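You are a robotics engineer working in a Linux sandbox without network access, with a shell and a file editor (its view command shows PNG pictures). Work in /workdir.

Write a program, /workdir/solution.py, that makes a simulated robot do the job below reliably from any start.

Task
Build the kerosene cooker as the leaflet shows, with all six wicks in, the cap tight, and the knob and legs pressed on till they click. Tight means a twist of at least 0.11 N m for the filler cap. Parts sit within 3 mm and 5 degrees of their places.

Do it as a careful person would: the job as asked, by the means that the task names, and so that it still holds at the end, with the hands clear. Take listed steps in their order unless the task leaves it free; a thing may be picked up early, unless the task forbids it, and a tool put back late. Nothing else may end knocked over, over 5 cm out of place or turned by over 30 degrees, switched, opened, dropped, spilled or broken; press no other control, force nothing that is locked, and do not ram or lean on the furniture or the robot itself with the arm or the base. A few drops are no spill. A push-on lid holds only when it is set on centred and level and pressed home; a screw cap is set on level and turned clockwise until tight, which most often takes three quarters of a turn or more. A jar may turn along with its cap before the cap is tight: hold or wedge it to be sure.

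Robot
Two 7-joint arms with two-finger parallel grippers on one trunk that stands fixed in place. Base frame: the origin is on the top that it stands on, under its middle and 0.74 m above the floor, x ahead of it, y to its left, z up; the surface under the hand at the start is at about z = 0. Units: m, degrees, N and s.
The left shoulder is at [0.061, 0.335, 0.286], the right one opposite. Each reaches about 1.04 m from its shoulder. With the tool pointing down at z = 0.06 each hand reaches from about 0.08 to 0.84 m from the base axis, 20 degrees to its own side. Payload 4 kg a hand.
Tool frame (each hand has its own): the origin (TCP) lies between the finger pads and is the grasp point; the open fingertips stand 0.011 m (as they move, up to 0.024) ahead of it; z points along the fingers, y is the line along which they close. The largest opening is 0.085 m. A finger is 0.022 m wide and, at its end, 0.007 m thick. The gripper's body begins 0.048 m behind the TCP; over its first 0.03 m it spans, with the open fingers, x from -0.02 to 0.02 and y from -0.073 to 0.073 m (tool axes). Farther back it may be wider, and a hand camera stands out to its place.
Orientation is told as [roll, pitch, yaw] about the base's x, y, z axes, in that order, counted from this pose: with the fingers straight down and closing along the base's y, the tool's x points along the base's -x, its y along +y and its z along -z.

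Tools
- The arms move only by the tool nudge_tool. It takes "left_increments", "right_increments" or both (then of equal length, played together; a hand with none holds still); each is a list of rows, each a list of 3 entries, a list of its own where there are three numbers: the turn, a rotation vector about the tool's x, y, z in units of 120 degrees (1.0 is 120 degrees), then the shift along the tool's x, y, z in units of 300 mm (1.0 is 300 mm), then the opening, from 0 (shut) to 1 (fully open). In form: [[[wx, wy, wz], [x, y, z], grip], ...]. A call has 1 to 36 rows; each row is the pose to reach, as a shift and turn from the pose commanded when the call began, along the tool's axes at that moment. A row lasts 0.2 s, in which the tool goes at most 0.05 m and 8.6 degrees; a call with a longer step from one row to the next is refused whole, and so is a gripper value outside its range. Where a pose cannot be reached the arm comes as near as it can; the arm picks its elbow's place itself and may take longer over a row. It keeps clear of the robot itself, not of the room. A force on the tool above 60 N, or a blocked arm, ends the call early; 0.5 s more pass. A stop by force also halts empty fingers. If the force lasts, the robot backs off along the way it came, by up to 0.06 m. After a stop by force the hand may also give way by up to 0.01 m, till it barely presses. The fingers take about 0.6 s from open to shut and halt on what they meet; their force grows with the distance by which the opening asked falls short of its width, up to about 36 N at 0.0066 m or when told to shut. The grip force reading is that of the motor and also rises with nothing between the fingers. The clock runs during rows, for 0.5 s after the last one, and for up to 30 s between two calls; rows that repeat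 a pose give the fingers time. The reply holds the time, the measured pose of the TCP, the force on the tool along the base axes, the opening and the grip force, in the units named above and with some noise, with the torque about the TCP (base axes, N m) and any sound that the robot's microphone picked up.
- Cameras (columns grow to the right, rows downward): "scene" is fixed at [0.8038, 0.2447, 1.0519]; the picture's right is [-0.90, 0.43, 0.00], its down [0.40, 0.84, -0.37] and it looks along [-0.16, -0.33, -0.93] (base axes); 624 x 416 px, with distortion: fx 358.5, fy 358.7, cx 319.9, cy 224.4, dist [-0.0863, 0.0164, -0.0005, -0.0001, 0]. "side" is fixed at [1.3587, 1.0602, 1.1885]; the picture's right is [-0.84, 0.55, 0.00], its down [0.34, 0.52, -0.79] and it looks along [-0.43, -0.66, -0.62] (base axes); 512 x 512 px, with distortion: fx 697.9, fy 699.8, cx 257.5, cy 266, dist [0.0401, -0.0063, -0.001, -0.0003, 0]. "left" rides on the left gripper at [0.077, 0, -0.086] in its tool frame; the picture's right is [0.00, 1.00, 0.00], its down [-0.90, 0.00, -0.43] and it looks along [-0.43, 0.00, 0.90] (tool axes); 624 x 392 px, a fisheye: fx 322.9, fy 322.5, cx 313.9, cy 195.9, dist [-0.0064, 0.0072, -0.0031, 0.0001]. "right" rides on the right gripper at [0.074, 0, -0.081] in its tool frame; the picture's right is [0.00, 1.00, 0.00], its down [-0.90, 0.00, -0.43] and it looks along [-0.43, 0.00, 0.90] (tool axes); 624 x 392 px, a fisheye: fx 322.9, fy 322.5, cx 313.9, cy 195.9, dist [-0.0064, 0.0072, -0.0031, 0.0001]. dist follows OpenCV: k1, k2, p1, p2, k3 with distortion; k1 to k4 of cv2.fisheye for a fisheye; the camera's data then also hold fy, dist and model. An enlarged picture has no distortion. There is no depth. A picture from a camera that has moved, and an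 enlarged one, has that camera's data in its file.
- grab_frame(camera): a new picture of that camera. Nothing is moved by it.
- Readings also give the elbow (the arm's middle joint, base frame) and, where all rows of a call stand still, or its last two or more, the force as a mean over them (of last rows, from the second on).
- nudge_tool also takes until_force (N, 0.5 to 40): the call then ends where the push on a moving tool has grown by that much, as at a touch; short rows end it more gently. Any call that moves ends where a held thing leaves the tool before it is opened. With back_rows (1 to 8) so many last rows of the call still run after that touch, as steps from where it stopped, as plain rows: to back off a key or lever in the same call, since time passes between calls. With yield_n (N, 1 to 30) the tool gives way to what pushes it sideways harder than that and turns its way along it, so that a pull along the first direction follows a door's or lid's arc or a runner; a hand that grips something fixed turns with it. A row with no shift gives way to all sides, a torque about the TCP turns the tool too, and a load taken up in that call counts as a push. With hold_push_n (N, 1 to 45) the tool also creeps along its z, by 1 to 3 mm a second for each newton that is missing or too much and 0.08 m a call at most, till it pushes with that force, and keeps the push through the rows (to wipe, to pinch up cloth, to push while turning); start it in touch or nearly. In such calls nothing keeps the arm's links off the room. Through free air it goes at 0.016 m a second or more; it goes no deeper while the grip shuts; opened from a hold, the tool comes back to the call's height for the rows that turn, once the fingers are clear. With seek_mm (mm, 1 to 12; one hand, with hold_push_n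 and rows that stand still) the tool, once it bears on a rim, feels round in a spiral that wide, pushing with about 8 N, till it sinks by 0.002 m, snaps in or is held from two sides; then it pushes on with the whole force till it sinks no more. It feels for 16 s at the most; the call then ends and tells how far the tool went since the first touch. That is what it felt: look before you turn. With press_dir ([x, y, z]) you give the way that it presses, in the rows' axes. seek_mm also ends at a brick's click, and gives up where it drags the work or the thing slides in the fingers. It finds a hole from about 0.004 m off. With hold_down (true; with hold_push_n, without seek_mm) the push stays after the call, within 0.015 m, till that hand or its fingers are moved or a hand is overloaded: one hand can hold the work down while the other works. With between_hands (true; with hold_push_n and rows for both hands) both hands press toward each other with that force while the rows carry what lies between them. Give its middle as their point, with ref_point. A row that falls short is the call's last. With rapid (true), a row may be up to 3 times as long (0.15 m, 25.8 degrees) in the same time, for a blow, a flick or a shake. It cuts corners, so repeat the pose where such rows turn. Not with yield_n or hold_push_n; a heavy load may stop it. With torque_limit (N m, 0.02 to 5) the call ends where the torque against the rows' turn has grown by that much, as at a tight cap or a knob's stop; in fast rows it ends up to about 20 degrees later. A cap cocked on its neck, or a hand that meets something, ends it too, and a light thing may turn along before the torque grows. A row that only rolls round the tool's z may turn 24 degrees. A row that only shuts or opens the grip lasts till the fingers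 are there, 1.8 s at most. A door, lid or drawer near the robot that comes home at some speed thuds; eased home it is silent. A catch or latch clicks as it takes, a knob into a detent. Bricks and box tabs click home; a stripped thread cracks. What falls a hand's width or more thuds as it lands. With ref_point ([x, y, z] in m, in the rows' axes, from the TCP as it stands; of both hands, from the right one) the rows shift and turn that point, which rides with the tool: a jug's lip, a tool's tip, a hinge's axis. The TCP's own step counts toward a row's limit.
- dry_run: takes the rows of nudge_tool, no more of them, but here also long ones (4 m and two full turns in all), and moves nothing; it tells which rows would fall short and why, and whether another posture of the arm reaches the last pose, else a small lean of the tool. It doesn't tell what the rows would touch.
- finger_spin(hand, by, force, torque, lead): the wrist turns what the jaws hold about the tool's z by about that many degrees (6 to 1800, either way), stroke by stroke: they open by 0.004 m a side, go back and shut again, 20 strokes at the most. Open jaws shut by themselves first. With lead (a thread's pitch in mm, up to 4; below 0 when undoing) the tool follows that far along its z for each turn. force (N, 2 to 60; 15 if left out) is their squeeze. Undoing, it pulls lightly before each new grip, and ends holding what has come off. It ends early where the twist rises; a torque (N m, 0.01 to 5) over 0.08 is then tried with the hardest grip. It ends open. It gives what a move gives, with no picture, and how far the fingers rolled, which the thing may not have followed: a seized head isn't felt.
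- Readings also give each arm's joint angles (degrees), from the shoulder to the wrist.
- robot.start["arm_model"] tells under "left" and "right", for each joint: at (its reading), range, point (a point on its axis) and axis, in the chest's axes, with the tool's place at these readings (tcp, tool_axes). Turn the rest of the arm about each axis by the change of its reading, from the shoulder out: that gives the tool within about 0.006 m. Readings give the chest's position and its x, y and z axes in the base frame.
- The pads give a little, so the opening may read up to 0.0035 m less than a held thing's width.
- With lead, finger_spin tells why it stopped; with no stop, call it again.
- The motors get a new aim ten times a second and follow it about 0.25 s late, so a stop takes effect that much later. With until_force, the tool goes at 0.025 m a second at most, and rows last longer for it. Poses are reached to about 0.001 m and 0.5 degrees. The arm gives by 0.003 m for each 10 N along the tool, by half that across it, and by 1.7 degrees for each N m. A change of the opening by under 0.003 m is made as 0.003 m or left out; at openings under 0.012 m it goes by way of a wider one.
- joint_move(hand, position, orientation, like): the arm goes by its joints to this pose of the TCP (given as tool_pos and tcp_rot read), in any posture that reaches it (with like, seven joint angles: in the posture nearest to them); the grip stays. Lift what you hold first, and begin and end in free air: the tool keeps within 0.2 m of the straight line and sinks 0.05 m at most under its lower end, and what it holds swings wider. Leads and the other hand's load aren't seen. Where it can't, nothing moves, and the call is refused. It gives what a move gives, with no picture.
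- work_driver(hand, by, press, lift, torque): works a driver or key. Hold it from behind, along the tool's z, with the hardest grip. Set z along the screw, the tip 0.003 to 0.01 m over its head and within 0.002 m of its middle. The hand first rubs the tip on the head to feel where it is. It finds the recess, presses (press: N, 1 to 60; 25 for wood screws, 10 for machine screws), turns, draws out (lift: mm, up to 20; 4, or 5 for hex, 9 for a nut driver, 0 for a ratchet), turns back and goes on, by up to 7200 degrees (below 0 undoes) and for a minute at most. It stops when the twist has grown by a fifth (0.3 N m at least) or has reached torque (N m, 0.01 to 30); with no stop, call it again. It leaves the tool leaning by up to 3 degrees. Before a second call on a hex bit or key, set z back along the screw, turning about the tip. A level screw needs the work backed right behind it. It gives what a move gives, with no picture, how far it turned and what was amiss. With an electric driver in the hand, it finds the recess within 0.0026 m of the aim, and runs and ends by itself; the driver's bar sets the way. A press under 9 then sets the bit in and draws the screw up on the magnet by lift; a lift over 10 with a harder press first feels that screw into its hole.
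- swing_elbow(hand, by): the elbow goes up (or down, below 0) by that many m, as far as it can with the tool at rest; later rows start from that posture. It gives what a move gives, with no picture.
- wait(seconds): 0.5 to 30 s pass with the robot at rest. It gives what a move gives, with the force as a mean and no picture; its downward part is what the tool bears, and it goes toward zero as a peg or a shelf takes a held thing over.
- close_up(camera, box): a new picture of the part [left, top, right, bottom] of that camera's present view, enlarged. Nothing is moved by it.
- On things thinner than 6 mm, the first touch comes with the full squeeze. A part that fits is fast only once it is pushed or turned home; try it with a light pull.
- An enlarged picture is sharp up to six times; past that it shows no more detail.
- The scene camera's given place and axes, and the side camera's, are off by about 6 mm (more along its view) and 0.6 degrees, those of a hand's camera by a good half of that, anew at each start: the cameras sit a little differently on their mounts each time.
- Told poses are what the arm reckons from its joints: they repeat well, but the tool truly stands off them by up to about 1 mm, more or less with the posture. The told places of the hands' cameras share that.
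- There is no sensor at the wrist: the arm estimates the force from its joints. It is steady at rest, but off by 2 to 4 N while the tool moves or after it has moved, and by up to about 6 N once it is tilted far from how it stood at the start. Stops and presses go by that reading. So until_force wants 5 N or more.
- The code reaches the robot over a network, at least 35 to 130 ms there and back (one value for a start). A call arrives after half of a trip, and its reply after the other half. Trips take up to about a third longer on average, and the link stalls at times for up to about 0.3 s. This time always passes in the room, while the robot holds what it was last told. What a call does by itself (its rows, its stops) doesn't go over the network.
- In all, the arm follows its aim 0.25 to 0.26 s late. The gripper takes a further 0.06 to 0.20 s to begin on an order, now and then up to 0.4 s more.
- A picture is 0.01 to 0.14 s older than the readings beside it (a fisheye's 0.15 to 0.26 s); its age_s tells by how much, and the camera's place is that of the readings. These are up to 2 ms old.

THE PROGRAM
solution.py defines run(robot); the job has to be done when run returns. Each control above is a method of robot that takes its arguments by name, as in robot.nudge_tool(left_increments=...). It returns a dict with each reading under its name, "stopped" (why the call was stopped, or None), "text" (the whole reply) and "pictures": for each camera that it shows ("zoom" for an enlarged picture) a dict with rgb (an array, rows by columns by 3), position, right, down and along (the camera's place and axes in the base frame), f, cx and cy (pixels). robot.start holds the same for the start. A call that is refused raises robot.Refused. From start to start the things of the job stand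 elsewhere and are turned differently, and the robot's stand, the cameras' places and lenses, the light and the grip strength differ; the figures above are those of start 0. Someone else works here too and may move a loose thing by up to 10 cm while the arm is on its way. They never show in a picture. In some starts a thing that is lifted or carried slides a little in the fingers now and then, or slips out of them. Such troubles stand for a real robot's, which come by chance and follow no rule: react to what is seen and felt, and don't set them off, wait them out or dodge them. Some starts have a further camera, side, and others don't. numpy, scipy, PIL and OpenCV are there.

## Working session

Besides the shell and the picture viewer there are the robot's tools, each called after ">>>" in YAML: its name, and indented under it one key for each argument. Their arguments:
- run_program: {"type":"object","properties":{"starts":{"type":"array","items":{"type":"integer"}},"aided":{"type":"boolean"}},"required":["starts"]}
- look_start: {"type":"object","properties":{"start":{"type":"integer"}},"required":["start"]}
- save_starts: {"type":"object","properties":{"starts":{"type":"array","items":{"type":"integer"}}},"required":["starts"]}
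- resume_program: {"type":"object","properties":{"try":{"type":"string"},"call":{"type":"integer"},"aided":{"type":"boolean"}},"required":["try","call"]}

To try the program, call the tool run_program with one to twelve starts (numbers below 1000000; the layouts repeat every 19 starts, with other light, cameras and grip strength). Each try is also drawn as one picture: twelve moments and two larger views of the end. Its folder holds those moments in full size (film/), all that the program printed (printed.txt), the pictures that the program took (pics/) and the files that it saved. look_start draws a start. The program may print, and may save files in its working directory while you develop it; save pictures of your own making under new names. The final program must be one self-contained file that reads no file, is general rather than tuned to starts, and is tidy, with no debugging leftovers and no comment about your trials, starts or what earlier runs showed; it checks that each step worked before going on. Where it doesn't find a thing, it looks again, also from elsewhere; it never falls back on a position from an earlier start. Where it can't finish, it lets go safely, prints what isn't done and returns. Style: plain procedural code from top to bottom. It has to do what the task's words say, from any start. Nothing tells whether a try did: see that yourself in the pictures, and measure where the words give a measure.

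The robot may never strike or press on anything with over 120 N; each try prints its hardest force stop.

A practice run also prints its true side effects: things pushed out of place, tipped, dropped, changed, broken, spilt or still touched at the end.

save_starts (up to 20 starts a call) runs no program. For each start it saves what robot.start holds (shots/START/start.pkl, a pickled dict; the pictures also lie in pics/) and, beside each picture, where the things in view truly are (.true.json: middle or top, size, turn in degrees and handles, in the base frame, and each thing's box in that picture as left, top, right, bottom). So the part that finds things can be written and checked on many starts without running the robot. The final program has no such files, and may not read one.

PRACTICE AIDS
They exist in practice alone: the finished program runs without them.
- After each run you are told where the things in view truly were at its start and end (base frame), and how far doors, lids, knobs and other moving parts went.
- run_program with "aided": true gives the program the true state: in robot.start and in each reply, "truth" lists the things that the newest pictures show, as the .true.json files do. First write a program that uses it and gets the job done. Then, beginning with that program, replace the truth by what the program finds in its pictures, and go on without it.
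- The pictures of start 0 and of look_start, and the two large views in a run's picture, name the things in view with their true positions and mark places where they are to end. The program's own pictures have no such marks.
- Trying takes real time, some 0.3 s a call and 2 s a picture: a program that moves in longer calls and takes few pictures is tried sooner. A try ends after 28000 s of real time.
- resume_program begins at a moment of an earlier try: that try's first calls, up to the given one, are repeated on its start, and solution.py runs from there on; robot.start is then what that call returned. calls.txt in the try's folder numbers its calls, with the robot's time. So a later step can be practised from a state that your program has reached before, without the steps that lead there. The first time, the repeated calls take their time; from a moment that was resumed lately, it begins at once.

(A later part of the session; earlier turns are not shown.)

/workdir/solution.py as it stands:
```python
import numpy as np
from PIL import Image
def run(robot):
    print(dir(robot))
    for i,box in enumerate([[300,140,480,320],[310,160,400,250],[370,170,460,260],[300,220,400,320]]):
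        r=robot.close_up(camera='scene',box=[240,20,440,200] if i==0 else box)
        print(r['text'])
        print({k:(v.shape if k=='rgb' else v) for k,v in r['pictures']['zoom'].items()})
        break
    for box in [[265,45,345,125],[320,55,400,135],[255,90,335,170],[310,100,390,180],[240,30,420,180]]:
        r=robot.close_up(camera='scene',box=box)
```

>>> run_program:
  starts: [8]
  aided: true

```text
start 8: the program ran to its end; ended at 1 s after 6 calls; force stops 0; side effects: none; picture: runs/002_start8/film.png
truly, at the start (base frame, m): cooker tank middle [0.537, 0.039, 0.044], turned 90.0 degrees; wick middle [0.676, 0.22, 0.029], turned 83.0 degrees; wick middle [0.681, 0.26, 0.029], turned 83.0 degrees; wick middle [0.686, 0.299, 0.029], turned 83.0 degrees; wick middle [0.691, 0.339, 0.029], turned 83.0 degrees; wick middle [0.695, 0.379, 0.029], turned 83.0 degrees; wick middle [0.7, 0.418, 0.029], turned 83.0 degrees; small flame sleeve middle [0.703, -0.351, 0.042], turned -104.0 degrees; wide flame sleeve middle [0.55, -0.217, 0.047], turned 91.0 degrees; heat shield middle [0.54, -0.379, 0.059], turned -167.0 degrees; flame spreader middle [0.704, -0.254, 0.022], turned 34.0 degrees; pan ring middle [0.538, 0.289, 0.023], turned 53.0 degrees; filler cap middle [0.71, -0.166, 0.018], turned -165.0 degrees; wick knob middle [0.458, 0.479, 0.018], turned -146.0 degrees; cooker leg middle [0.449, -0.345, 0.07], turned 91.0 degrees; cooker leg middle [0.448, -0.275, 0.07], turned 91.0 degrees
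truly, at the end (base frame, m): cooker tank middle [0.537, 0.039, 0.044], turned 90.0 degrees; wick middle [0.676, 0.22, 0.029], turned 83.0 degrees; wick middle [0.681, 0.26, 0.029], turned 83.0 degrees; wick middle [0.686, 0.299, 0.029], turned 83.0 degrees; wick middle [0.691, 0.339, 0.029], turned 83.0 degrees; wick middle [0.695, 0.379, 0.029], turned 83.0 degrees; wick middle [0.7, 0.418, 0.029], turned 83.0 degrees; small flame sleeve middle [0.703, -0.351, 0.042], turned -104.0 degrees; wide flame sleeve middle [0.55, -0.217, 0.047], turned 91.0 degrees; heat shield middle [0.54, -0.379, 0.059], turned -167.0 degrees; flame spreader middle [0.704, -0.254, 0.022], turned 34.0 degrees; pan ring middle [0.538, 0.289, 0.023], turned 53.0 degrees; filler cap middle [0.71, -0.166, 0.018], turned -165.0 degrees; wick knob middle [0.458, 0.479, 0.018], turned -146.0 degrees; cooker leg middle [0.449, -0.345, 0.07], turned 91.0 degrees; cooker leg middle [0.448, -0.275, 0.07], turned 91.0 degrees
['Refused', '__class__', '__delattr__', '__dict__', '__dir__', '__doc__', '__eq__', '__firstlineno__', '__format__', '__ge__', '__getattr__', '__getattribute__', '__getstate__', '__gt__', '__hash__', '__init__', '__init_subclass__', '__le__', '__lt__', '__module__', '__ne__', '__new__', '__reduce__', '__reduce_ex__', '__repr__', '__setattr__', '__sizeof__', '__static_attributes__', '__str__', '__subclasshook__', '__weakref__', '_answer', '_n', 'start']
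2.23 times; it has an f, cx and cy of its own
{'position': array([1.0091, 0.1908, 1.1769]), 'right': array([-0.2116,  0.9774,  0.    ]), 'down': array([ 0.9128,  0.1976, -0.3574]), 'along': array([-0.3493, -0.0756, -0.9339]), 'f': 949.7, 'cx': 265.5, 'cy': 468.4, 'age_s': 0.079, 'rgb': (414, 624, 3)}
```

```bash
cd /workdir; ls -R runs/002_start8; cat runs/002_start8/calls.txt; ls runs
```

```text
runs/002_start8:
calls.txt
film
film.png
pics
printed.txt
solution.py

runs/002_start8/film:
00_0s.png
01_0s.png
02_0s.png
03_0s.png
04_0s.png
05_0s.png
06_1s.png
07_1s.png
08_1s.png
09_1s.png
10_1s.png
11_1s.png

runs/002_start8/pics:
000_left.json
000_left.png
000_right.json
000_right.png
000_scene.json
000_scene.png
000_side.json
000_side.png
001_zoom.json
001_zoom.png
002_zoom.json
002_zoom.png
003_zoom.json
003_zoom.png
004_zoom.json
004_zoom.png
005_zoom.json
005_zoom.png
006_zoom.json
006_zoom.png
1 0.1 s close_up
2 0.3 s close_up
3 0.4 s close_up
4 0.6 s close_up
5 0.7 s close_up
6 0.9 s close_up
002_start8
```

View /workdir/runs/002_start8/film.png

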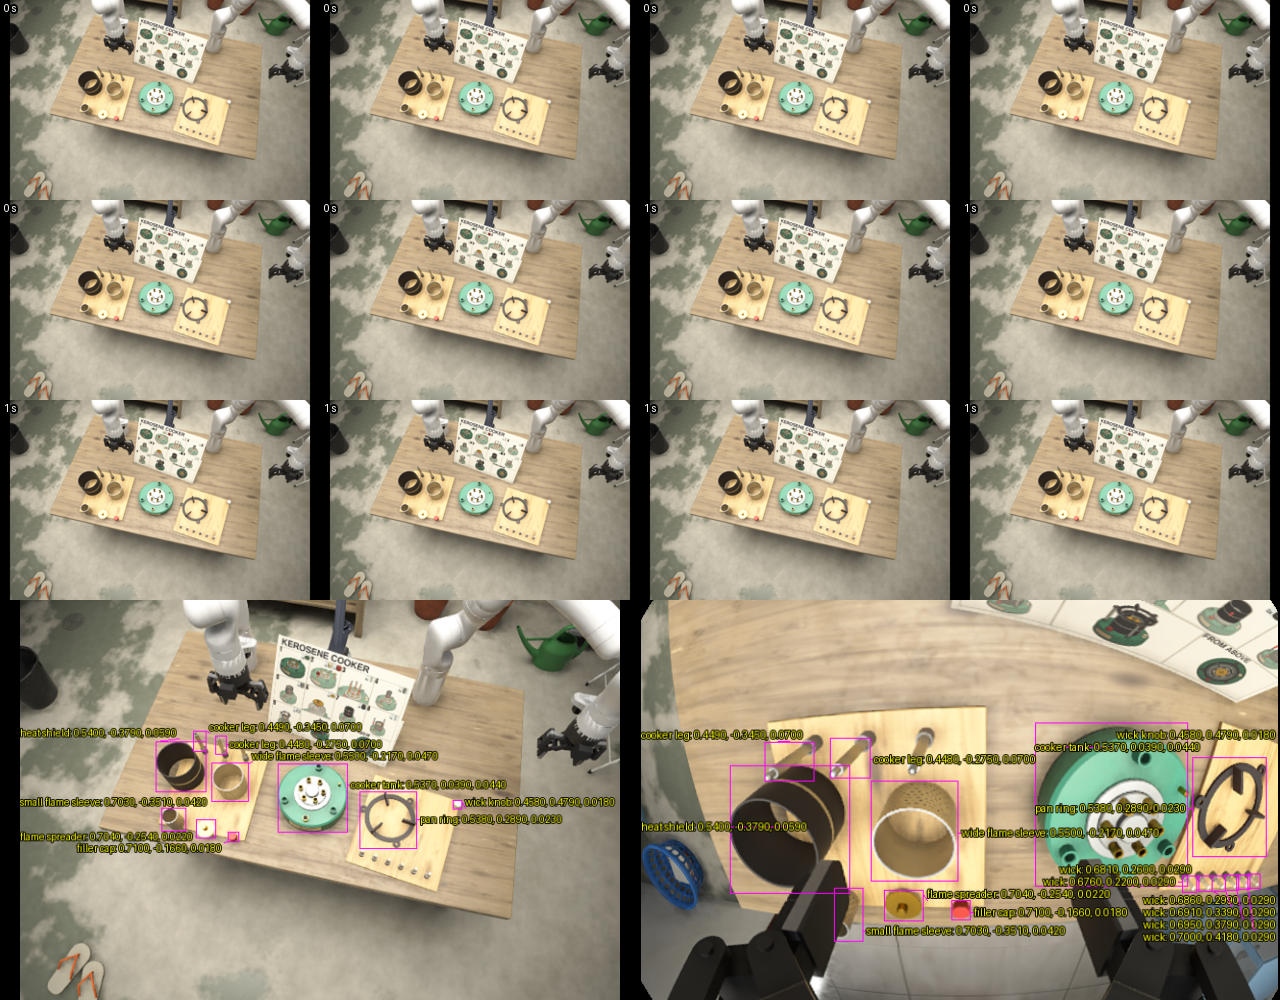

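```bash
cd /workdir; python3 -c "
import cv2, numpy as np
ims=[cv2.imread(f'runs/002_start8/pics/00{i}_zoom.png') for i in range(1,7)]
print([i.shape for i in ims])
cv2.imwrite('/tmp/a.png',np.vstack([np.hstack(ims[1:3]),np.hstack(ims[3:5])]))
cv2.imwrite('/tmp/b.png',cv2.resize(ims[5],None,fx=2,fy=2,interpolation=cv2.INTER_CUBIC))
"
```

```text
[(414, 624, 3), (414, 624, 3), (414, 624, 3), (414, 624, 3), (414, 624, 3), (414, 624, 3)]
```

View /tmp/a.png

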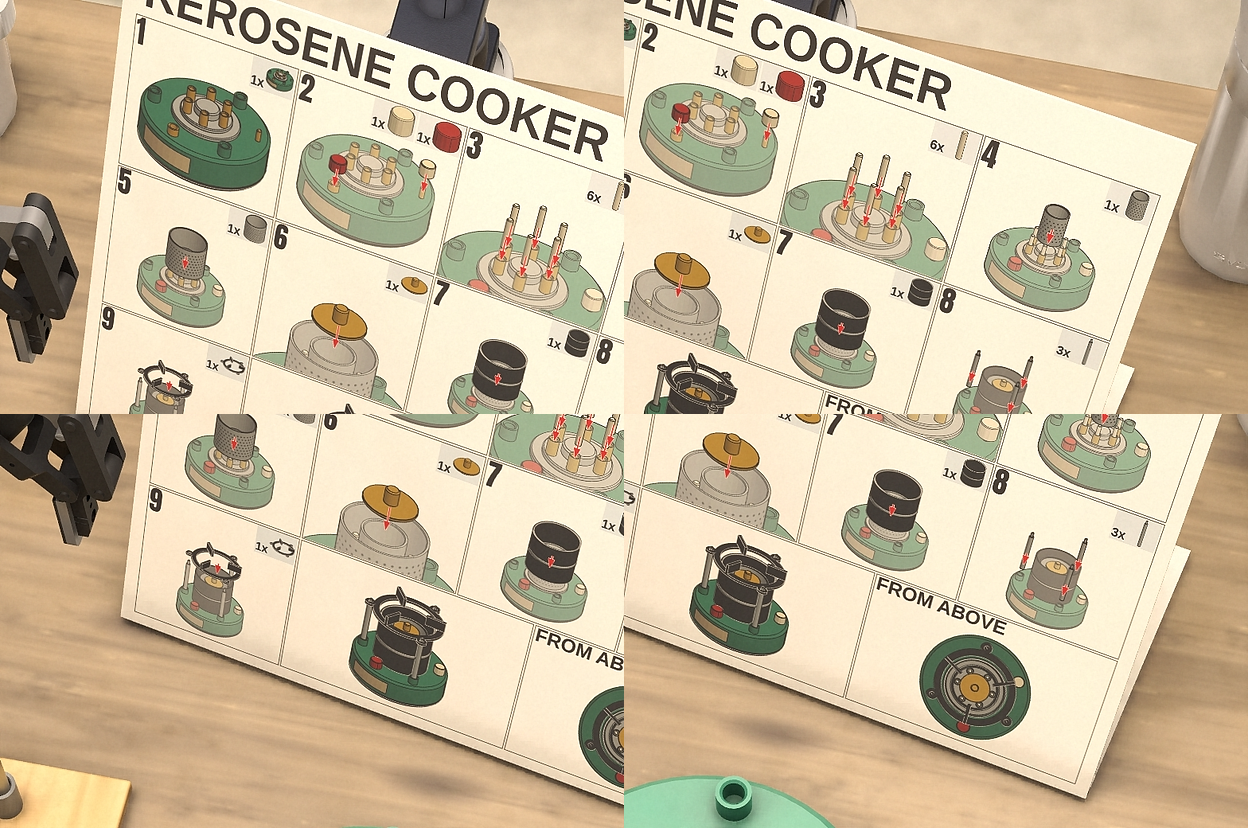

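>>> look_start:
  start: 17

```text
time: 0.0
left_tool_pos: [0.4655, 0.2811, 0.3142]
left_tcp_rot: [-0.1, 0.0, 0.0]
left_wrist_force: [0.0, 0.0, 0.0]
left_wrist_torque: [0.0, 0.0, 0.0]
left_gripper_width: 0.0852
left_finger_force: 0.1
left_joint angles: [-36.7, 26.5, -66.3, 87.4, 24.2, 82.0, 149.3]
left_elbow: [0.2011, 0.4459, 0.6649]
right_tool_pos: [0.437, -0.1429, 0.318]
right_tcp_rot: [0.0, 0.0, 0.0]
right_wrist_force: [0.0, 0.0, 0.0]
right_wrist_torque: [0.0, 0.0, 0.0]
right_gripper_width: 0.0852
right_finger_force: 0.1
right_joint angles: [-3.0, 20.3, -41.7, 85.0, 13.6, 79.8, 140.6]
right_elbow: [0.202, -0.3441, 0.682]
chest position: [0.0001, -0.0001, 0.2858]
chest axes: [[1.0, 0.0, 0.0], [0.0, 1.0, 0.0], [0.0, 0.0, 1.0]]
pictures: runs/003_start17/pics/000_scene.png, runs/003_start17/pics/000_right.png, runs/003_start17/pics/000_left.png, runs/003_start17/pics/000_side.png
```

```bash
cd /workdir; python3 -c "
import cv2, numpy as np
ims=[cv2.imread(f'runs/003_start17/pics/000_{c}.png') for c in ['scene','right','left','side']]
ims=[cv2.resize(i,(936,600)) for i in ims]
cv2.imwrite('/tmp/a.png',np.vstack([np.hstack(ims[0:2]),np.hstack(ims[2:4])]))
"
```

```text
(no output)
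```

View /tmp/a.png

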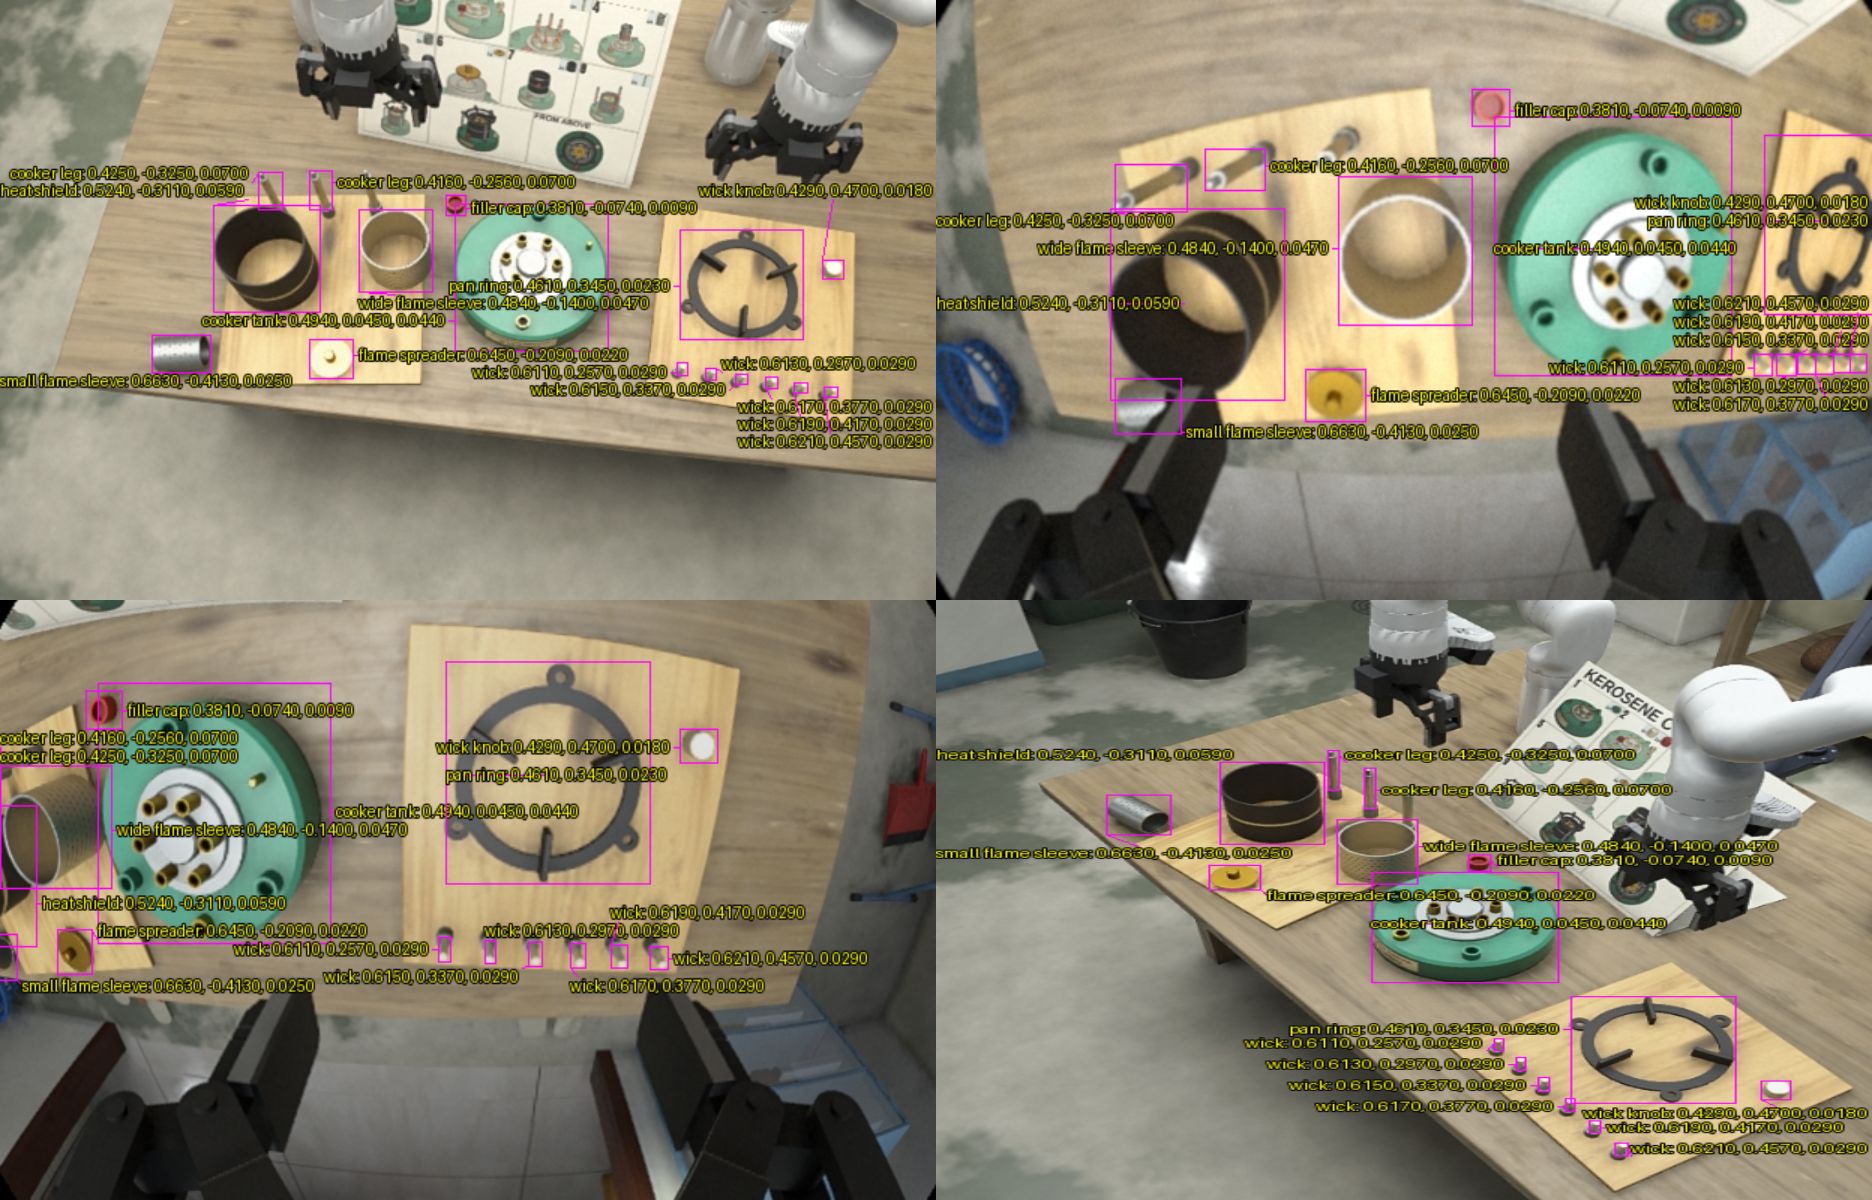

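```bash
cd /workdir; mkdir -p dev; cat > dev/lib0.py <<'E'
import numpy as np, pickle
from scipy.spatial.transform import Rotation as Rot
R0=np.diag([-1.,1.,-1.])
def rpy(r,p,y): return Rot.from_euler('xyz',[r,p,y],degrees=True).as_matrix()@R0
class S: pass
def init(robot):
    S.robot=robot; S.last=robot.start; S.cmd={}; S.grip={}; S.log=[]
    for h in ('left','right'):
        S.cmd[h]=meas(h); S.grip[h]=min(1,S.last[h+'_gripper_width']/0.085)
def meas(h):
    return np.array(S.last[h+'_tool_pos']),rpy(*S.last[h+'_tcp_rot'])
def upd(r):
    S.last={**S.last,**r}
    return r
def go(h,p=None,R=None,g=None,step=0.04,hold=0,**kw):
    p0,Ra=S.cmd[h]
    p=p0 if p is None else np.array(p,float); R=Ra if R is None else R
    g=S.grip[h] if g is None else g
    d=Ra.T@(p-p0); w=Rot.from_matrix(Ra.T@R).as_rotvec(degrees=True)
    n=max(1,int(np.ceil(max(np.linalg.norm(d)/step,np.linalg.norm(w)/8))))
    n=min(n,36-hold)
    rows=[[list(w*min(k,n)/n/120),list(d*min(k,n)/n/0.3),g] for k in range(1,n+1+hold)]
    r=upd(S.robot.nudge_tool(**{h+'_increments':rows},**kw))
    S.grip[h]=g
    S.cmd[h]=(p,R)
    pm,Rm=meas(h)
    print('go',h,np.round(p,4),'err mm',np.round((pm-p)*1000,1),'deg',np.round(Rot.from_matrix(Rm@R.T).as_rotvec(degrees=True),2),'F',r.get(h+'_wrist_force'),'w',r.get(h+'_gripper_width'),r.get(h+'_finger_force'),r['stopped'],list(r.get('pictures',{})))
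    if r['stopped']: S.cmd[h]=(pm,Rm)
    return r
def proj(c,P):
    P=np.atleast_2d(P)-c['position']
    x,y,z=P@c['right'],P@c['down'],P@c['along']
    if c.get('model')=='fisheye':
        r=np.hypot(x,y)+1e-12; t=np.arctan2(r,z); k=c['dist']
        td=t*(1+k[0]*t**2+k[1]*t**4+k[2]*t**6+k[3]*t**8)
        u,v=x/r*td,y/r*td
    else:
        u,v=x/z,y/z
        if c.get('model')=='radial':
            k=c['dist']; r2=u*u+v*v; s=1+k[0]*r2+k[1]*r2**2+k[4]*r2**3
            u,v=u*s+2*k[2]*u*v+k[3]*(r2+2*u*u),v*s+k[2]*(r2+2*v*v)+2*k[3]*u*v
    return np.c_[c['f']*u+c['cx'],c.get('fy',c['f'])*v+c['cy']]
def shot(h):
    r=S.robot.grab_frame(camera=h); upd(r)
    c=r['pictures'][h]; S.log.append((h,meas(h) if h in S.cmd else None,c)); return c
def zoom(h,c,P,w):
    u,v=proj(c,P)[0]; hh=w*392/624
    r=S.robot.close_up(camera=h,box=[int(u-w/2),int(v-hh/2),int(u+w/2),int(v+hh/2)]); upd(r)
    z=r['pictures']['zoom']; print('zoom',r['text'],[int(u-w/2),int(v-hh/2),int(u+w/2),int(v+hh/2)],{k:(v.shape if k=='rgb' else v) for k,v in z.items()})
    S.log.append((h,meas(h) if h in S.cmd else None,z)); return z
def dump(): pickle.dump(S.log,open('log.pkl','wb'))
def truth(n): return [t for t in S.robot.start['truth'] if t['name']==n]
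E
cat > dev/e1.py <<'E'
def run(robot):
    init(robot)
    print(robot.start['truth'])
    T=np.array(truth('cooker tank')[0]['centre']); T[2]=0.07
    h='right'
    r=go(h,[T[0]+0.03,T[1],0.2],rpy(0,0,0)); print(r['text']); print(r.keys())
    c=shot(h); zoom(h,c,T,300); zoom(h,c,T,150)
    r=go(h,[T[0],T[1],0.13],rpy(0,0,0))
    c=shot(h); zoom(h,c,T,200); zoom(h,c,T+[-0.08,0,-0.01],104)
    r=go(h,[T[0],T[1],0.13],rpy(0,0,90))
    c=shot(h); zoom(h,c,T,200); zoom(h,c,T+[0.075,0,-0.01],104)
    r=go(h,[T[0],T[1],0.13],rpy(0,0,0))
    r=go(h,[T[0],T[1],0.13],rpy(0,0,-90))
    c=shot(h); zoom(h,c,T,200); zoom(h,c,T+[0,0.075,-0.01],104)
    print(r['text'])
    dump()
E
cat dev/lib0.py dev/e1.py > solution.py
```

```text
(no output)
```

>>> run_program:
  starts: [8]
  aided: true

```text
start 8: the program ran to its end; ended at 15 s after 17 calls; force stops 0; side effects: none; picture: runs/004_start8/film.png
truly, at the start (base frame, m): cooker tank middle [0.537, 0.039, 0.044], turned 90.0 degrees; wick middle [0.676, 0.22, 0.029], turned 83.0 degrees; wick middle [0.681, 0.26, 0.029], turned 83.0 degrees; wick middle [0.686, 0.299, 0.029], turned 83.0 degrees; wick middle [0.691, 0.339, 0.029], turned 83.0 degrees; wick middle [0.695, 0.379, 0.029], turned 83.0 degrees; wick middle [0.7, 0.418, 0.029], turned 83.0 degrees; small flame sleeve middle [0.703, -0.351, 0.042], turned -104.0 degrees; wide flame sleeve middle [0.55, -0.217, 0.047], turned 91.0 degrees; heat shield middle [0.54, -0.379, 0.059], turned -167.0 degrees; flame spreader middle [0.704, -0.254, 0.022], turned 34.0 degrees; pan ring middle [0.538, 0.289, 0.023], turned 53.0 degrees; filler cap middle [0.71, -0.166, 0.018], turned -165.0 degrees; wick knob middle [0.458, 0.479,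 0.018], turned -146.0 degrees; cooker leg middle [0.449, -0.345, 0.07], turned 91.0 degrees; cooker leg middle [0.448, -0.275, 0.07], turned 91.0 degrees
truly, at the end (base frame, m): cooker tank middle [0.537, 0.039, 0.044], turned 90.0 degrees; wick middle [0.676, 0.22, 0.029], turned 83.0 degrees; wick middle [0.681, 0.26, 0.029], turned 83.0 degrees; wick middle [0.686, 0.299, 0.029], turned 83.0 degrees; wick middle [0.691, 0.339, 0.029], turned 83.0 degrees; wick middle [0.695, 0.379, 0.029], turned 83.0 degrees; wick middle [0.7, 0.418, 0.029], turned 83.0 degrees; small flame sleeve middle [0.703, -0.351, 0.042], turned -104.0 degrees; wide flame sleeve middle [0.55, -0.217, 0.047], turned 91.0 degrees; heat shield middle [0.54, -0.379, 0.059], turned -167.0 degrees; flame spreader middle [0.704, -0.254, 0.022], turned 34.0 degrees; pan ring middle [0.538, 0.289, 0.023], turned 53.0 degrees; filler cap middle [0.71, -0.166, 0.018], turned -165.0 degrees; wick knob middle [0.458, 0.479, 0.018], turned -146.0 degrees; cooker leg middle [0.449, -0.345, 0.07], turned 91.0 degrees; cooker leg middle [0.448, -0.275, 0.07], turned 91.0 degrees
'rgb': (624, 624, 3)}
go right [0.537 0.039 0.13 ] err mm [ 0.9 -0.4  0.2] deg [ -0.1    0.02 -18.  ] F [0.4, 0.3, 2.5] w 0.085 0.1 None []
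zoom 2.96 times; it has an f, cx and cy of its own [213, 144, 413, 270] {'position': array([ 0.5135, -0.0333,  0.2164]), 'right': array([-9.510e-01,  3.092e-01, -3.000e-04]), 'down': array([0.2791, 0.8588, 0.4296]), 'along': array([ 0.1331,  0.4085, -0.903 ]), 'f': 956.6, 'cx': 314.8, 'cy': 276.3, 'age_s': 0.209, 'rgb': (624, 624, 3)}
zoom 5.00 times; it has an f, cx and cy of its own [143, 200, 247, 266] {'position': array([ 0.5135, -0.0335,  0.2163]), 'right': array([-9.509e-01,  3.095e-01,  5.000e-04]), 'down': array([0.2798, 0.8587, 0.4293]), 'along': array([ 0.1324,  0.4084, -0.9032]), 'f': 1614.7, 'cx': 963.6, 'cy': 103.4, 'age_s': 0.195, 'rgb': (624, 624, 3)}
go right [0.537 0.039 0.13 ] err mm [ 0.8 -0.4 -0.1] deg [  0.18  -0.13 -17.9 ] F [2.5, 0.9, 1.1] w 0.085 0.2 None []
go right [0.537 0.039 0.13 ] err mm [0.6 0.1 0.1] deg [  0.02   0.1  -17.9 ] F [1.4, 0.1, 0.3] w 0.085 0.1 None []
zoom 2.96 times; it has an f, cx and cy of its own [215, 146, 415, 272] {'position': array([0.5603, 0.1129, 0.2167]), 'right': array([ 9.516e-01, -3.074e-01, -7.000e-04]), 'down': array([-0.2773, -0.8592,  0.4301]), 'along': array([-0.1328, -0.409 , -0.9028]), 'f': 955.3, 'cx': 308.0, 'cy': 270.0, 'age_s': 0.202, 'rgb': (624, 624, 3)}
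zoom 5.28 times; it has an f, cx and cy of its own [214, 33, 318, 98] {'position': array([0.5603, 0.1129, 0.2167]), 'right': array([ 9.517e-01, -3.070e-01, -7.000e-04]), 'down': array([-0.2769, -0.8593,  0.4301]), 'along': array([-0.1326, -0.4091, -0.9028]), 'f': 1705.3, 'cx': 600.2, 'cy': 1069.1, 'age_s': 0.189, 'rgb': (624, 624, 3)}
time: 14.9
left_tool_pos: [0.4028, 0.6531, 0.2933]
left_tcp_rot: [0.0, 0.0, 0.0]
left_wrist_force: [-0.6, 0.0, 0.3]
left_wrist_torque: [0.07, -0.12, 0.12]
left_gripper_width: 0.085
left_finger_force: 0.0
left_joint angles: [-32.5, 23.2, 16.7, 80.3, -6.7, 77.4, -130.6]
left_elbow: [0.1979, 0.425, 0.672]
right_tool_pos: [0.5376, 0.0391, 0.1301]
right_tcp_rot: [-0.1, 0.0, -107.9]
right_wrist_force: [1.4, 0.1, 0.3]
right_wrist_torque: [0.06, 0.07, -0.11]
right_gripper_width: 0.085
right_finger_force: 0.1
right_joint angles: [11.2, 75.4, -90.1, 63.3, 76.9, 96.5, -3.2]
right_elbow: [0.4601, -0.2628, 0.398]
right joints allow a turn about the tool's z of: [180.0, -180.0]
chest position: [0.0001, 0.0003, 0.2858]
chest axes: [[1.0, 0.0, 0.0], [0.0, 1.0, 0.0], [0.0, 0.0, 1.0]]
```

```bash
cd /workdir; head -c 5000 runs/004_start8/printed.txt | cut -c1-400; ls runs/004_start8 runs/004_start8/pics; cat > dev/mont.py <<'E'
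import cv2, numpy as np, sys
def mont(files,out='/tmp/a.png',cols=3,size=624):
    ims=[]
    for f in files:
        im=cv2.imread(f) if isinstance(f,str) else f
        s=min(size/im.shape[1],size/im.shape[0]); im=cv2.resize(im,None,fx=s,fy=s,interpolation=cv2.INTER_AREA if s<1 else cv2.INTER_CUBIC)
        ims.append(im)
    H=max(i.shape[0] for i in ims); W=max(i.shape[1] for i in ims)
    ims=[np.pad(i,((0,H-i.shape[0]),(0,W-i.shape[1]),(0,0))) for i in ims]
    while len(ims)%cols: ims.append(np.zeros_like(ims[0]))
    cv2.imwrite(out,np.vstack([np.hstack(ims[j:j+cols]) for j in range(0,len(ims),cols)]))
if __name__=='__main__':
    mont(sys.argv[3:],cols=int(sys.argv[1]),size=int(sys.argv[2]))
E
python3 dev/mont.py 3 624 runs/004_start8/pics/0*zoom.png runs/004_start8/pics/00[1-9]_right.png 2>&1
```

```text
[{'name': 'cooker tank', 'centre': [0.537, 0.039, 0.044], 'size': [0.21, 0.21, 0.087], 'yaw': 90.0, 'tilt': 0, 'foot_top_z': [0.0, 0.087]}, {'name': 'wick', 'centre': [0.676, 0.22, 0.029], 'size': [0.008, 0.008, 0.04], 'yaw': 83.0, 'tilt': 0, 'foot_top_z': [0.009, 0.049]}, {'name': 'wick', 'centre': [0.681, 0.26, 0.029], 'size': [0.008, 0.008, 0.04], 'yaw': 83.0, 'tilt': 0, 'foot_top_z': [0.009, 0
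go right [0.567 0.039 0.2  ] err mm [ 0.5 -1.   0.9] deg [ 0.  -0.1  0. ] F [0.9, 1.8, 3.0] w 0.085 0.1 None []
time: 2.7
left_tool_pos: [0.4029, 0.653, 0.2933]
left_tcp_rot: [0.0, 0.0, 0.0]
left_wrist_force: [-0.7, -0.1, 0.3]
left_wrist_torque: [0.09, -0.1, 0.12]
left_gripper_width: 0.085
left_finger_force: 0.0
left_joint angles: [-32.5, 23.2, 16.7, 80.3, -6.7, 77.4, -130.6]
left_elbow: [0.1979, 0.425, 0.672]
right_tool_pos: [0.5675, 0.038, 0.2009]
right_tcp_rot: [0.0, -0.1, 0.0]
right_wrist_force: [0.9, 1.8, 3.0]
right_wrist_torque: [-0.08, 0.03, 0.0]
right_gripper_width: 0.085
right_finger_force: 0.1
right_joint angles: [23.1, 53.1, -35.7, 49.8, 28.1, 83.7, 130.2]
right_elbow: [0.37, -0.2049, 0.5421]
right joints allow a turn about the tool's z of: [340.0, -50.0]
chest position: [0.0001, 0.0003, 0.2858]
chest axes: [[1.0, 0.0, 0.0], [0.0, 1.0, 0.0], [0.0, 0.0, 1.0]]
dict_keys(['stopped', 'text', 'time', 'left_tool_pos', 'left_tcp_rot', 'left_wrist_force', 'left_wrist_torque', 'left_gripper_width', 'left_finger_force', 'left_joint angles', 'left_elbow', 'right_tool_pos', 'right_tcp_rot', 'right_wrist_force', 'right_wrist_torque', 'right_gripper_width', 'right_finger_force', 'right_joint angles', 'right_elbow', "right joints allow a turn about the tool's z of",
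zoom 1.72 times; it has an f, cx and cy of its own [164, 27, 464, 215] {'position': array([0.4896, 0.0386, 0.2874]), 'right': array([ 2.1e-03,  1.0e+00, -3.0e-04]), 'down': array([ 0.9022, -0.0017,  0.4313]), 'along': array([ 0.4313, -0.0013, -0.9022]), 'f': 556.9, 'cx': 311.6, 'cy': 470.0, 'age_s': 0.201, 'rgb': (624, 624, 3)}
zoom 3.88 times; it has an f, cx and cy of its own [239, 74, 389, 168] {'position': array([0.4896, 0.0387, 0.2873]), 'right': array([ 2.1e-03,  1.0e+00, -4.0e-04]), 'down': array([ 0.9023, -0.0017,  0.4313]), 'along': array([ 0.4313, -0.0013, -0.9023]), 'f': 1252.6, 'cx': 311.6, 'cy': 619.9, 'age_s': 0.208, 'rgb': (624, 624, 3)}
go right [0.537 0.039 0.13 ] err mm [ 0.7  0.1 -0.7] deg [0. 0. 0.] F [1.5, -0.1, 2.6] w 0.085 0.1 None []
zoom 2.96 times; it has an f, cx and cy of its own [212, 145, 412, 271] {'position': array([0.4602, 0.0399, 0.216 ]), 'right': array([ 0.002 ,  1.    , -0.0012]), 'down': array([ 0.9024, -0.0013,  0.431 ]), 'along': array([ 0.431 , -0.002 , -0.9024]), 'f': 955.3, 'cx': 318.2, 'cy': 273.2, 'age_s': 0.214, 'rgb': (624, 624, 3)}
zoom 5.28 times; it has an f, cx and cy of its own [260, 13, 364, 78] {'position': array([0.4602, 0.0399, 0.216 ]), 'right': array([ 0.002 ,  1.    , -0.0012]), 'down': array([ 0.9024, -0.0013,  0.4311]), 'along': array([ 0.4311, -0.0019, -0.9024]), 'f': 1705.3, 'cx': 323.7, 'cy': 1188.4, 'age_s': 0.2, 'rgb': (624, 624, 
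runs/004_start8:
calls.txt
film
film.png
log.pkl
pics
printed.txt
solution.py

runs/004_start8/pics:
000_left.json
000_left.png
000_right.json
000_right.png
000_scene.json
000_scene.png
000_side.json
000_side.png
002_right.json
002_right.png
003_zoom.json
003_zoom.png
004_zoom.json
004_zoom.png
006_right.json
006_right.png
008_zoom.json
008_zoom.png
009_zoom.json
009_zoom.png
011_right.json
011_right.png
012_zoom.json
012_zoom.png
013_zoom.json
013_zoom.png
017_right.json
017_right.png
018_zoom.json
018_zoom.png
019_zoom.json
019_zoom.png
```

View /tmp/a.png

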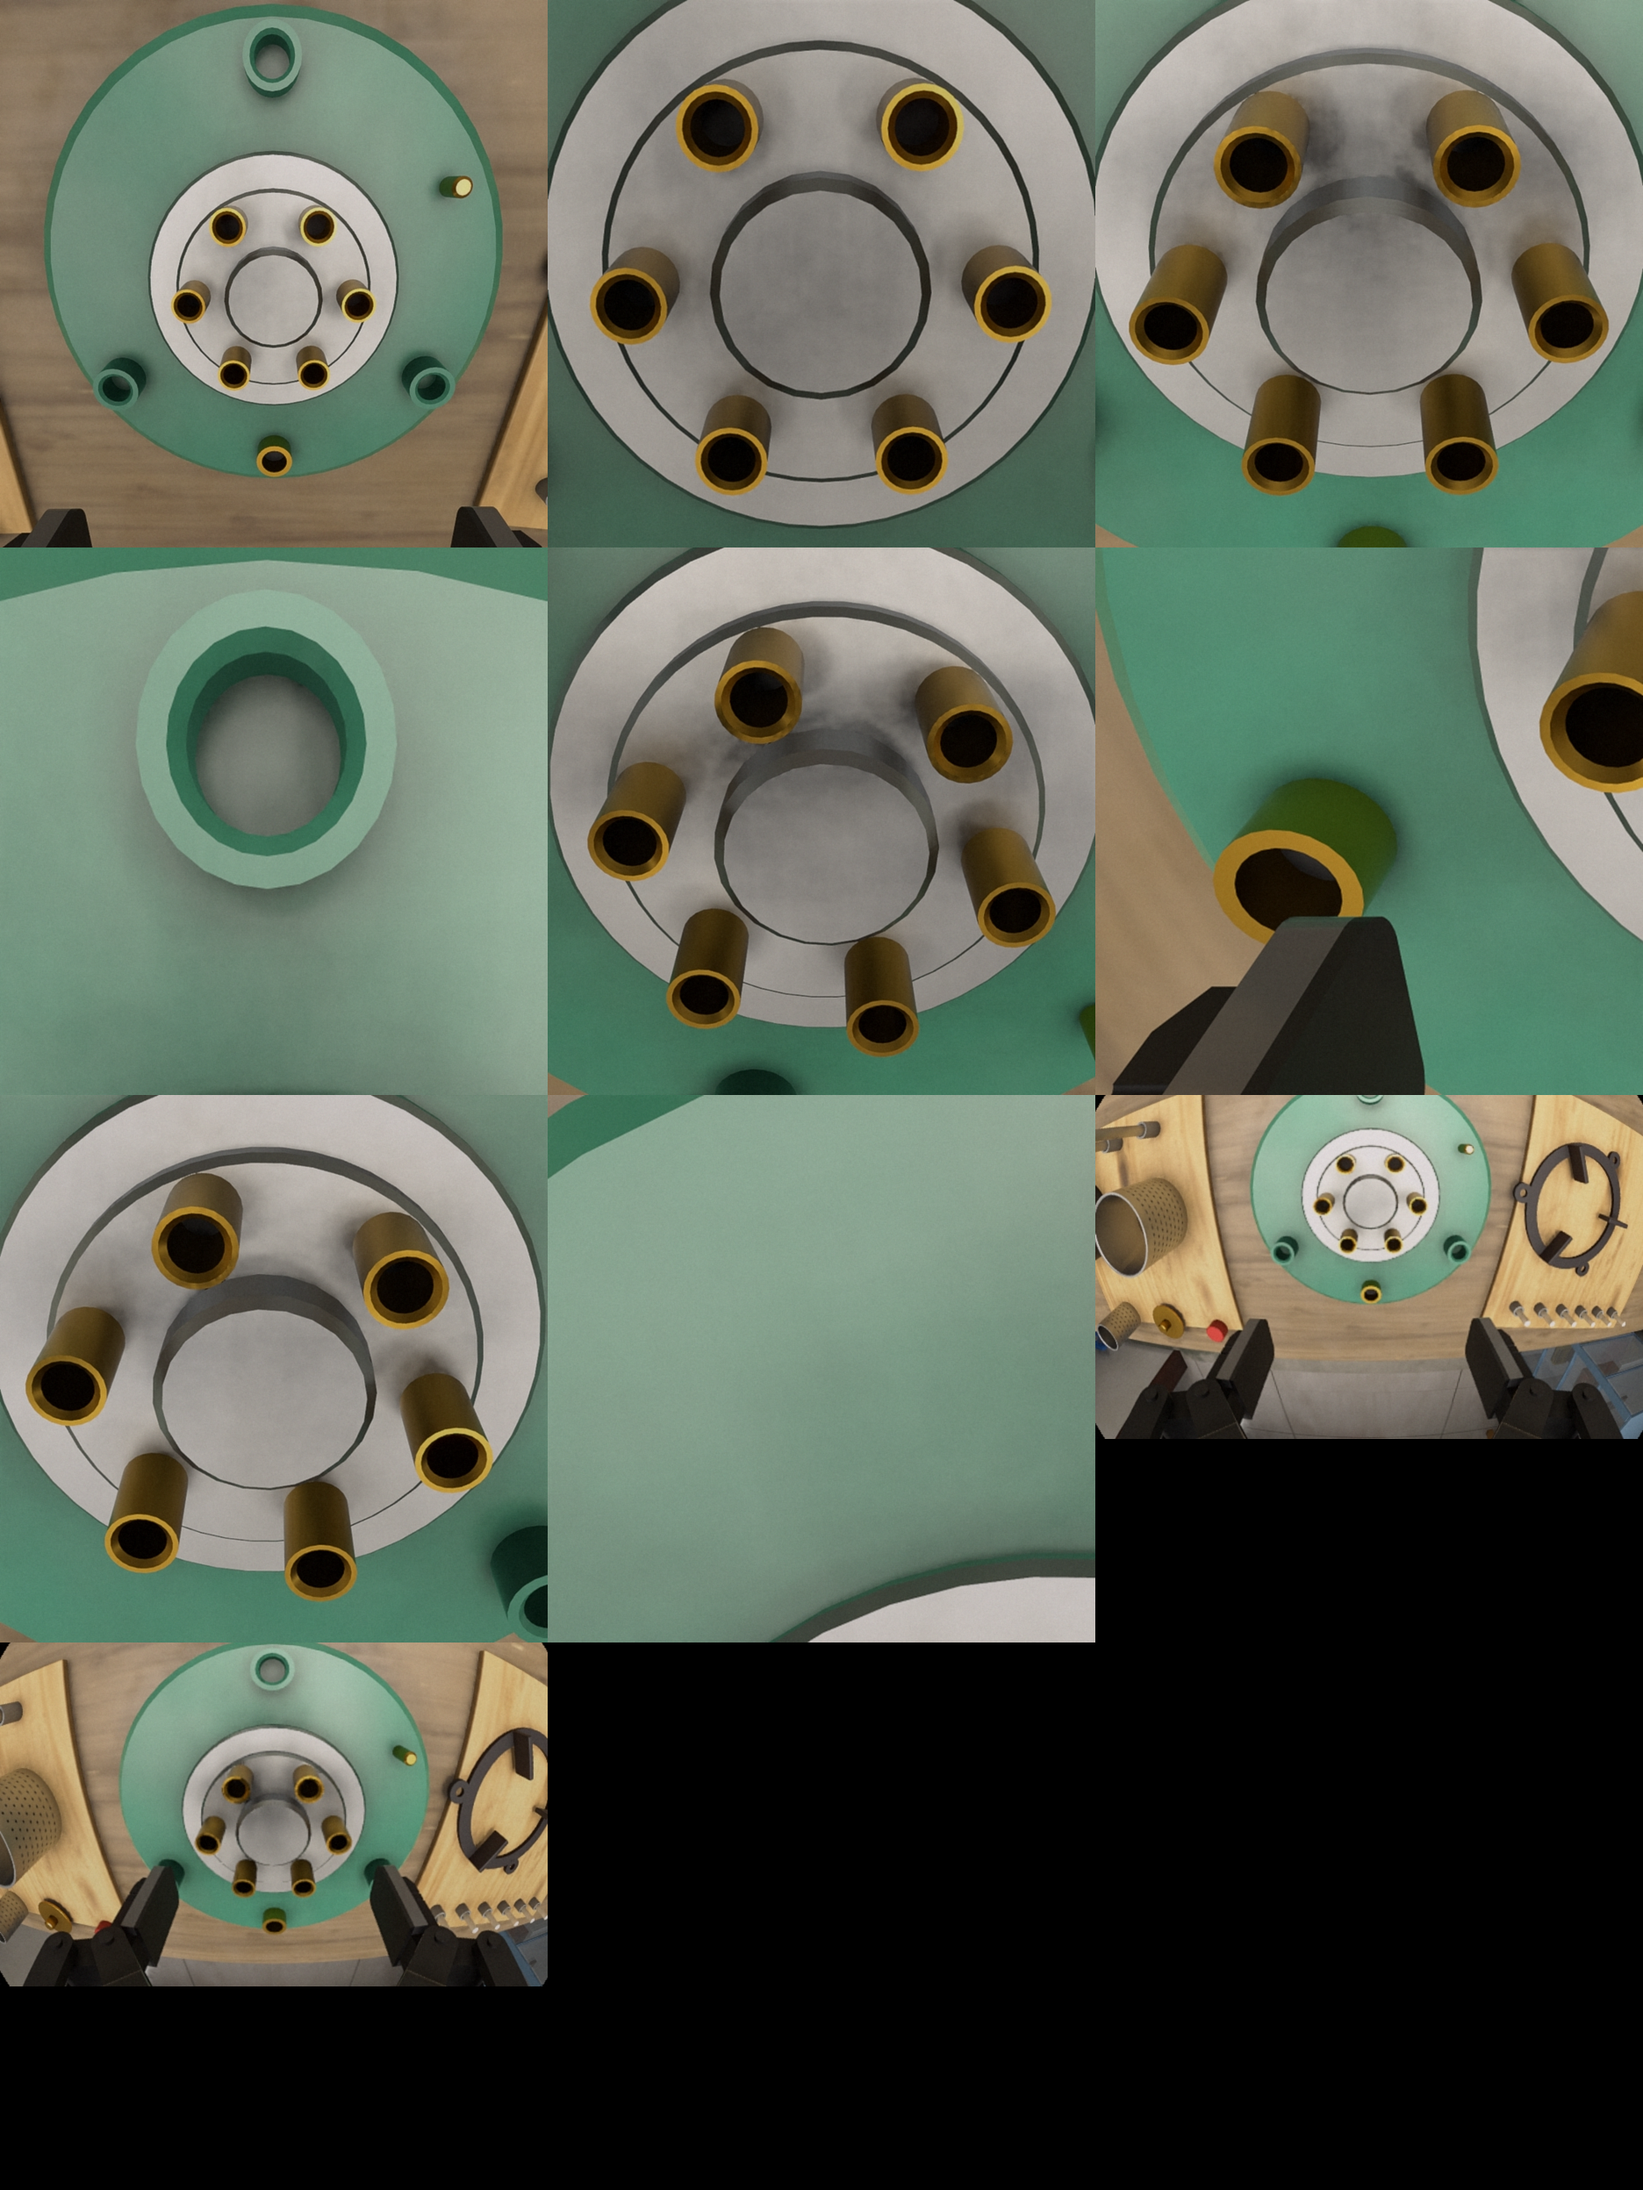

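```bash
cd /workdir
sed -i 's/^    if r\[.stopped.\]: S.cmd\[h\]=(pm,Rm)/    if r["stopped"] or np.linalg.norm(pm-p)>0.005 or Rot.from_matrix(Rm@R.T).magnitude()>0.03: S.cmd[h]=(pm,Rm)/' dev/lib0.py
python3 - <<'E'
s=open('/workdir/dev/lib0.py').read()
s=s.replace("""; print('zoom',r['text'],[int(u-w/2),int(v-hh/2),int(u+w/2),int(v+hh/2)],{k:(v.shape if k=='rgb' else v) for k,v in z.items()})""","")
s=s.replace("hh=w*392/624","hh=w; u=np.clip(u,w/2,624-w/2); v=np.clip(v,min(w/2,196),max(392-w/2,196)); hh=min(w,392)")
s=s.replace("S.log.append((h,meas(h) if h in S.cmd else None,z))","S.log.append((h,meas(h) if h in S.cmd else None,z,S.tag))").replace("S.log.append((h,meas(h) if h in S.cmd else None,c))","S.log.append((h,meas(h) if h in S.cmd else None,c,S.tag))")
s=s.replace("S.log=[]","S.log=[]; S.tag=''")
s+='''
def camnow(h):
    c=dict(S.robot.start['pictures'][h]); p0=np.array(S.robot.start[h+'_tool_pos']); Ra=rpy(*S.robot.start[h+'_tcp_rot'])
    p,R=meas(h); M=R@Ra.T
    c['position']=p+M@(c['position']-p0)
    for k in ('right','down','along'): c[k]=M@c[k]
    return c
def lookat(h,P,yaw,d,pitch=0,up=0.3):
    R=Rot.from_euler('z',yaw,degrees=True).as_matrix()@rpy(0,pitch,0)
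    cam=np.array([0.076,0,-0.084]); al=np.array([-0.43+0.1,0,0.94])
    p=np.array(P)-R@(cam+al*d)
    go(h,p,R,hold=2)
'''
open('/workdir/dev/lib0.py','w').write(s)
E
cat > dev/e2.py <<'E'
def run(robot):
    import time
    init(robot)
    t0=time.time()
    T=np.array(truth('cooker tank')[0]['centre']); T[2]=0.07
    h='right'
    S.tag='tank'
    for yaw,d,pt in [(0,0.2,0),(-90,0.2,0),(-180,0.2,0),(-90,0.2,-30),(0,0.22,-30)]:
        lookat(h,T,yaw,d,pt); c=camnow(h); zoom(h,c,T,330); zoom(h,c,T,150)
    print(time.time()-t0)
    go(h,[0.5,-0.1,0.28],rpy(0,0,0))
    for n,w in [('filler cap',66),('flame spreader',110),('small flame sleeve',150),('wide flame sleeve',200),('heat shield',240),('cooker leg',200)]:
        S.tag=n
        P=np.array(truth(n)[-1]['centre'])
        for yaw,pt in [(0,0),(-90,-30)]:
            lookat(h,P,yaw,0.25,pt); zoom(h,camnow(h),P,w)
    go(h,[0.45,-0.3,0.3],rpy(0,0,0))
    h='left'
    go(h,[0.5,0.4,0.3],rpy(0,0,0))
    for n,w in [('wick knob',66),('wick',66),('pan ring',280)]:
        S.tag=n
        P=np.array(truth(n)[0]['centre'])
        for yaw,pt in [(0,0),(60,-35)]:
            lookat(h,P,yaw,0.2,pt); zoom(h,camnow(h),P,w)
    print(time.time()-t0)
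    dump()
E
cat dev/lib0.py dev/e2.py > solution.py
```

```text
(no output)
```

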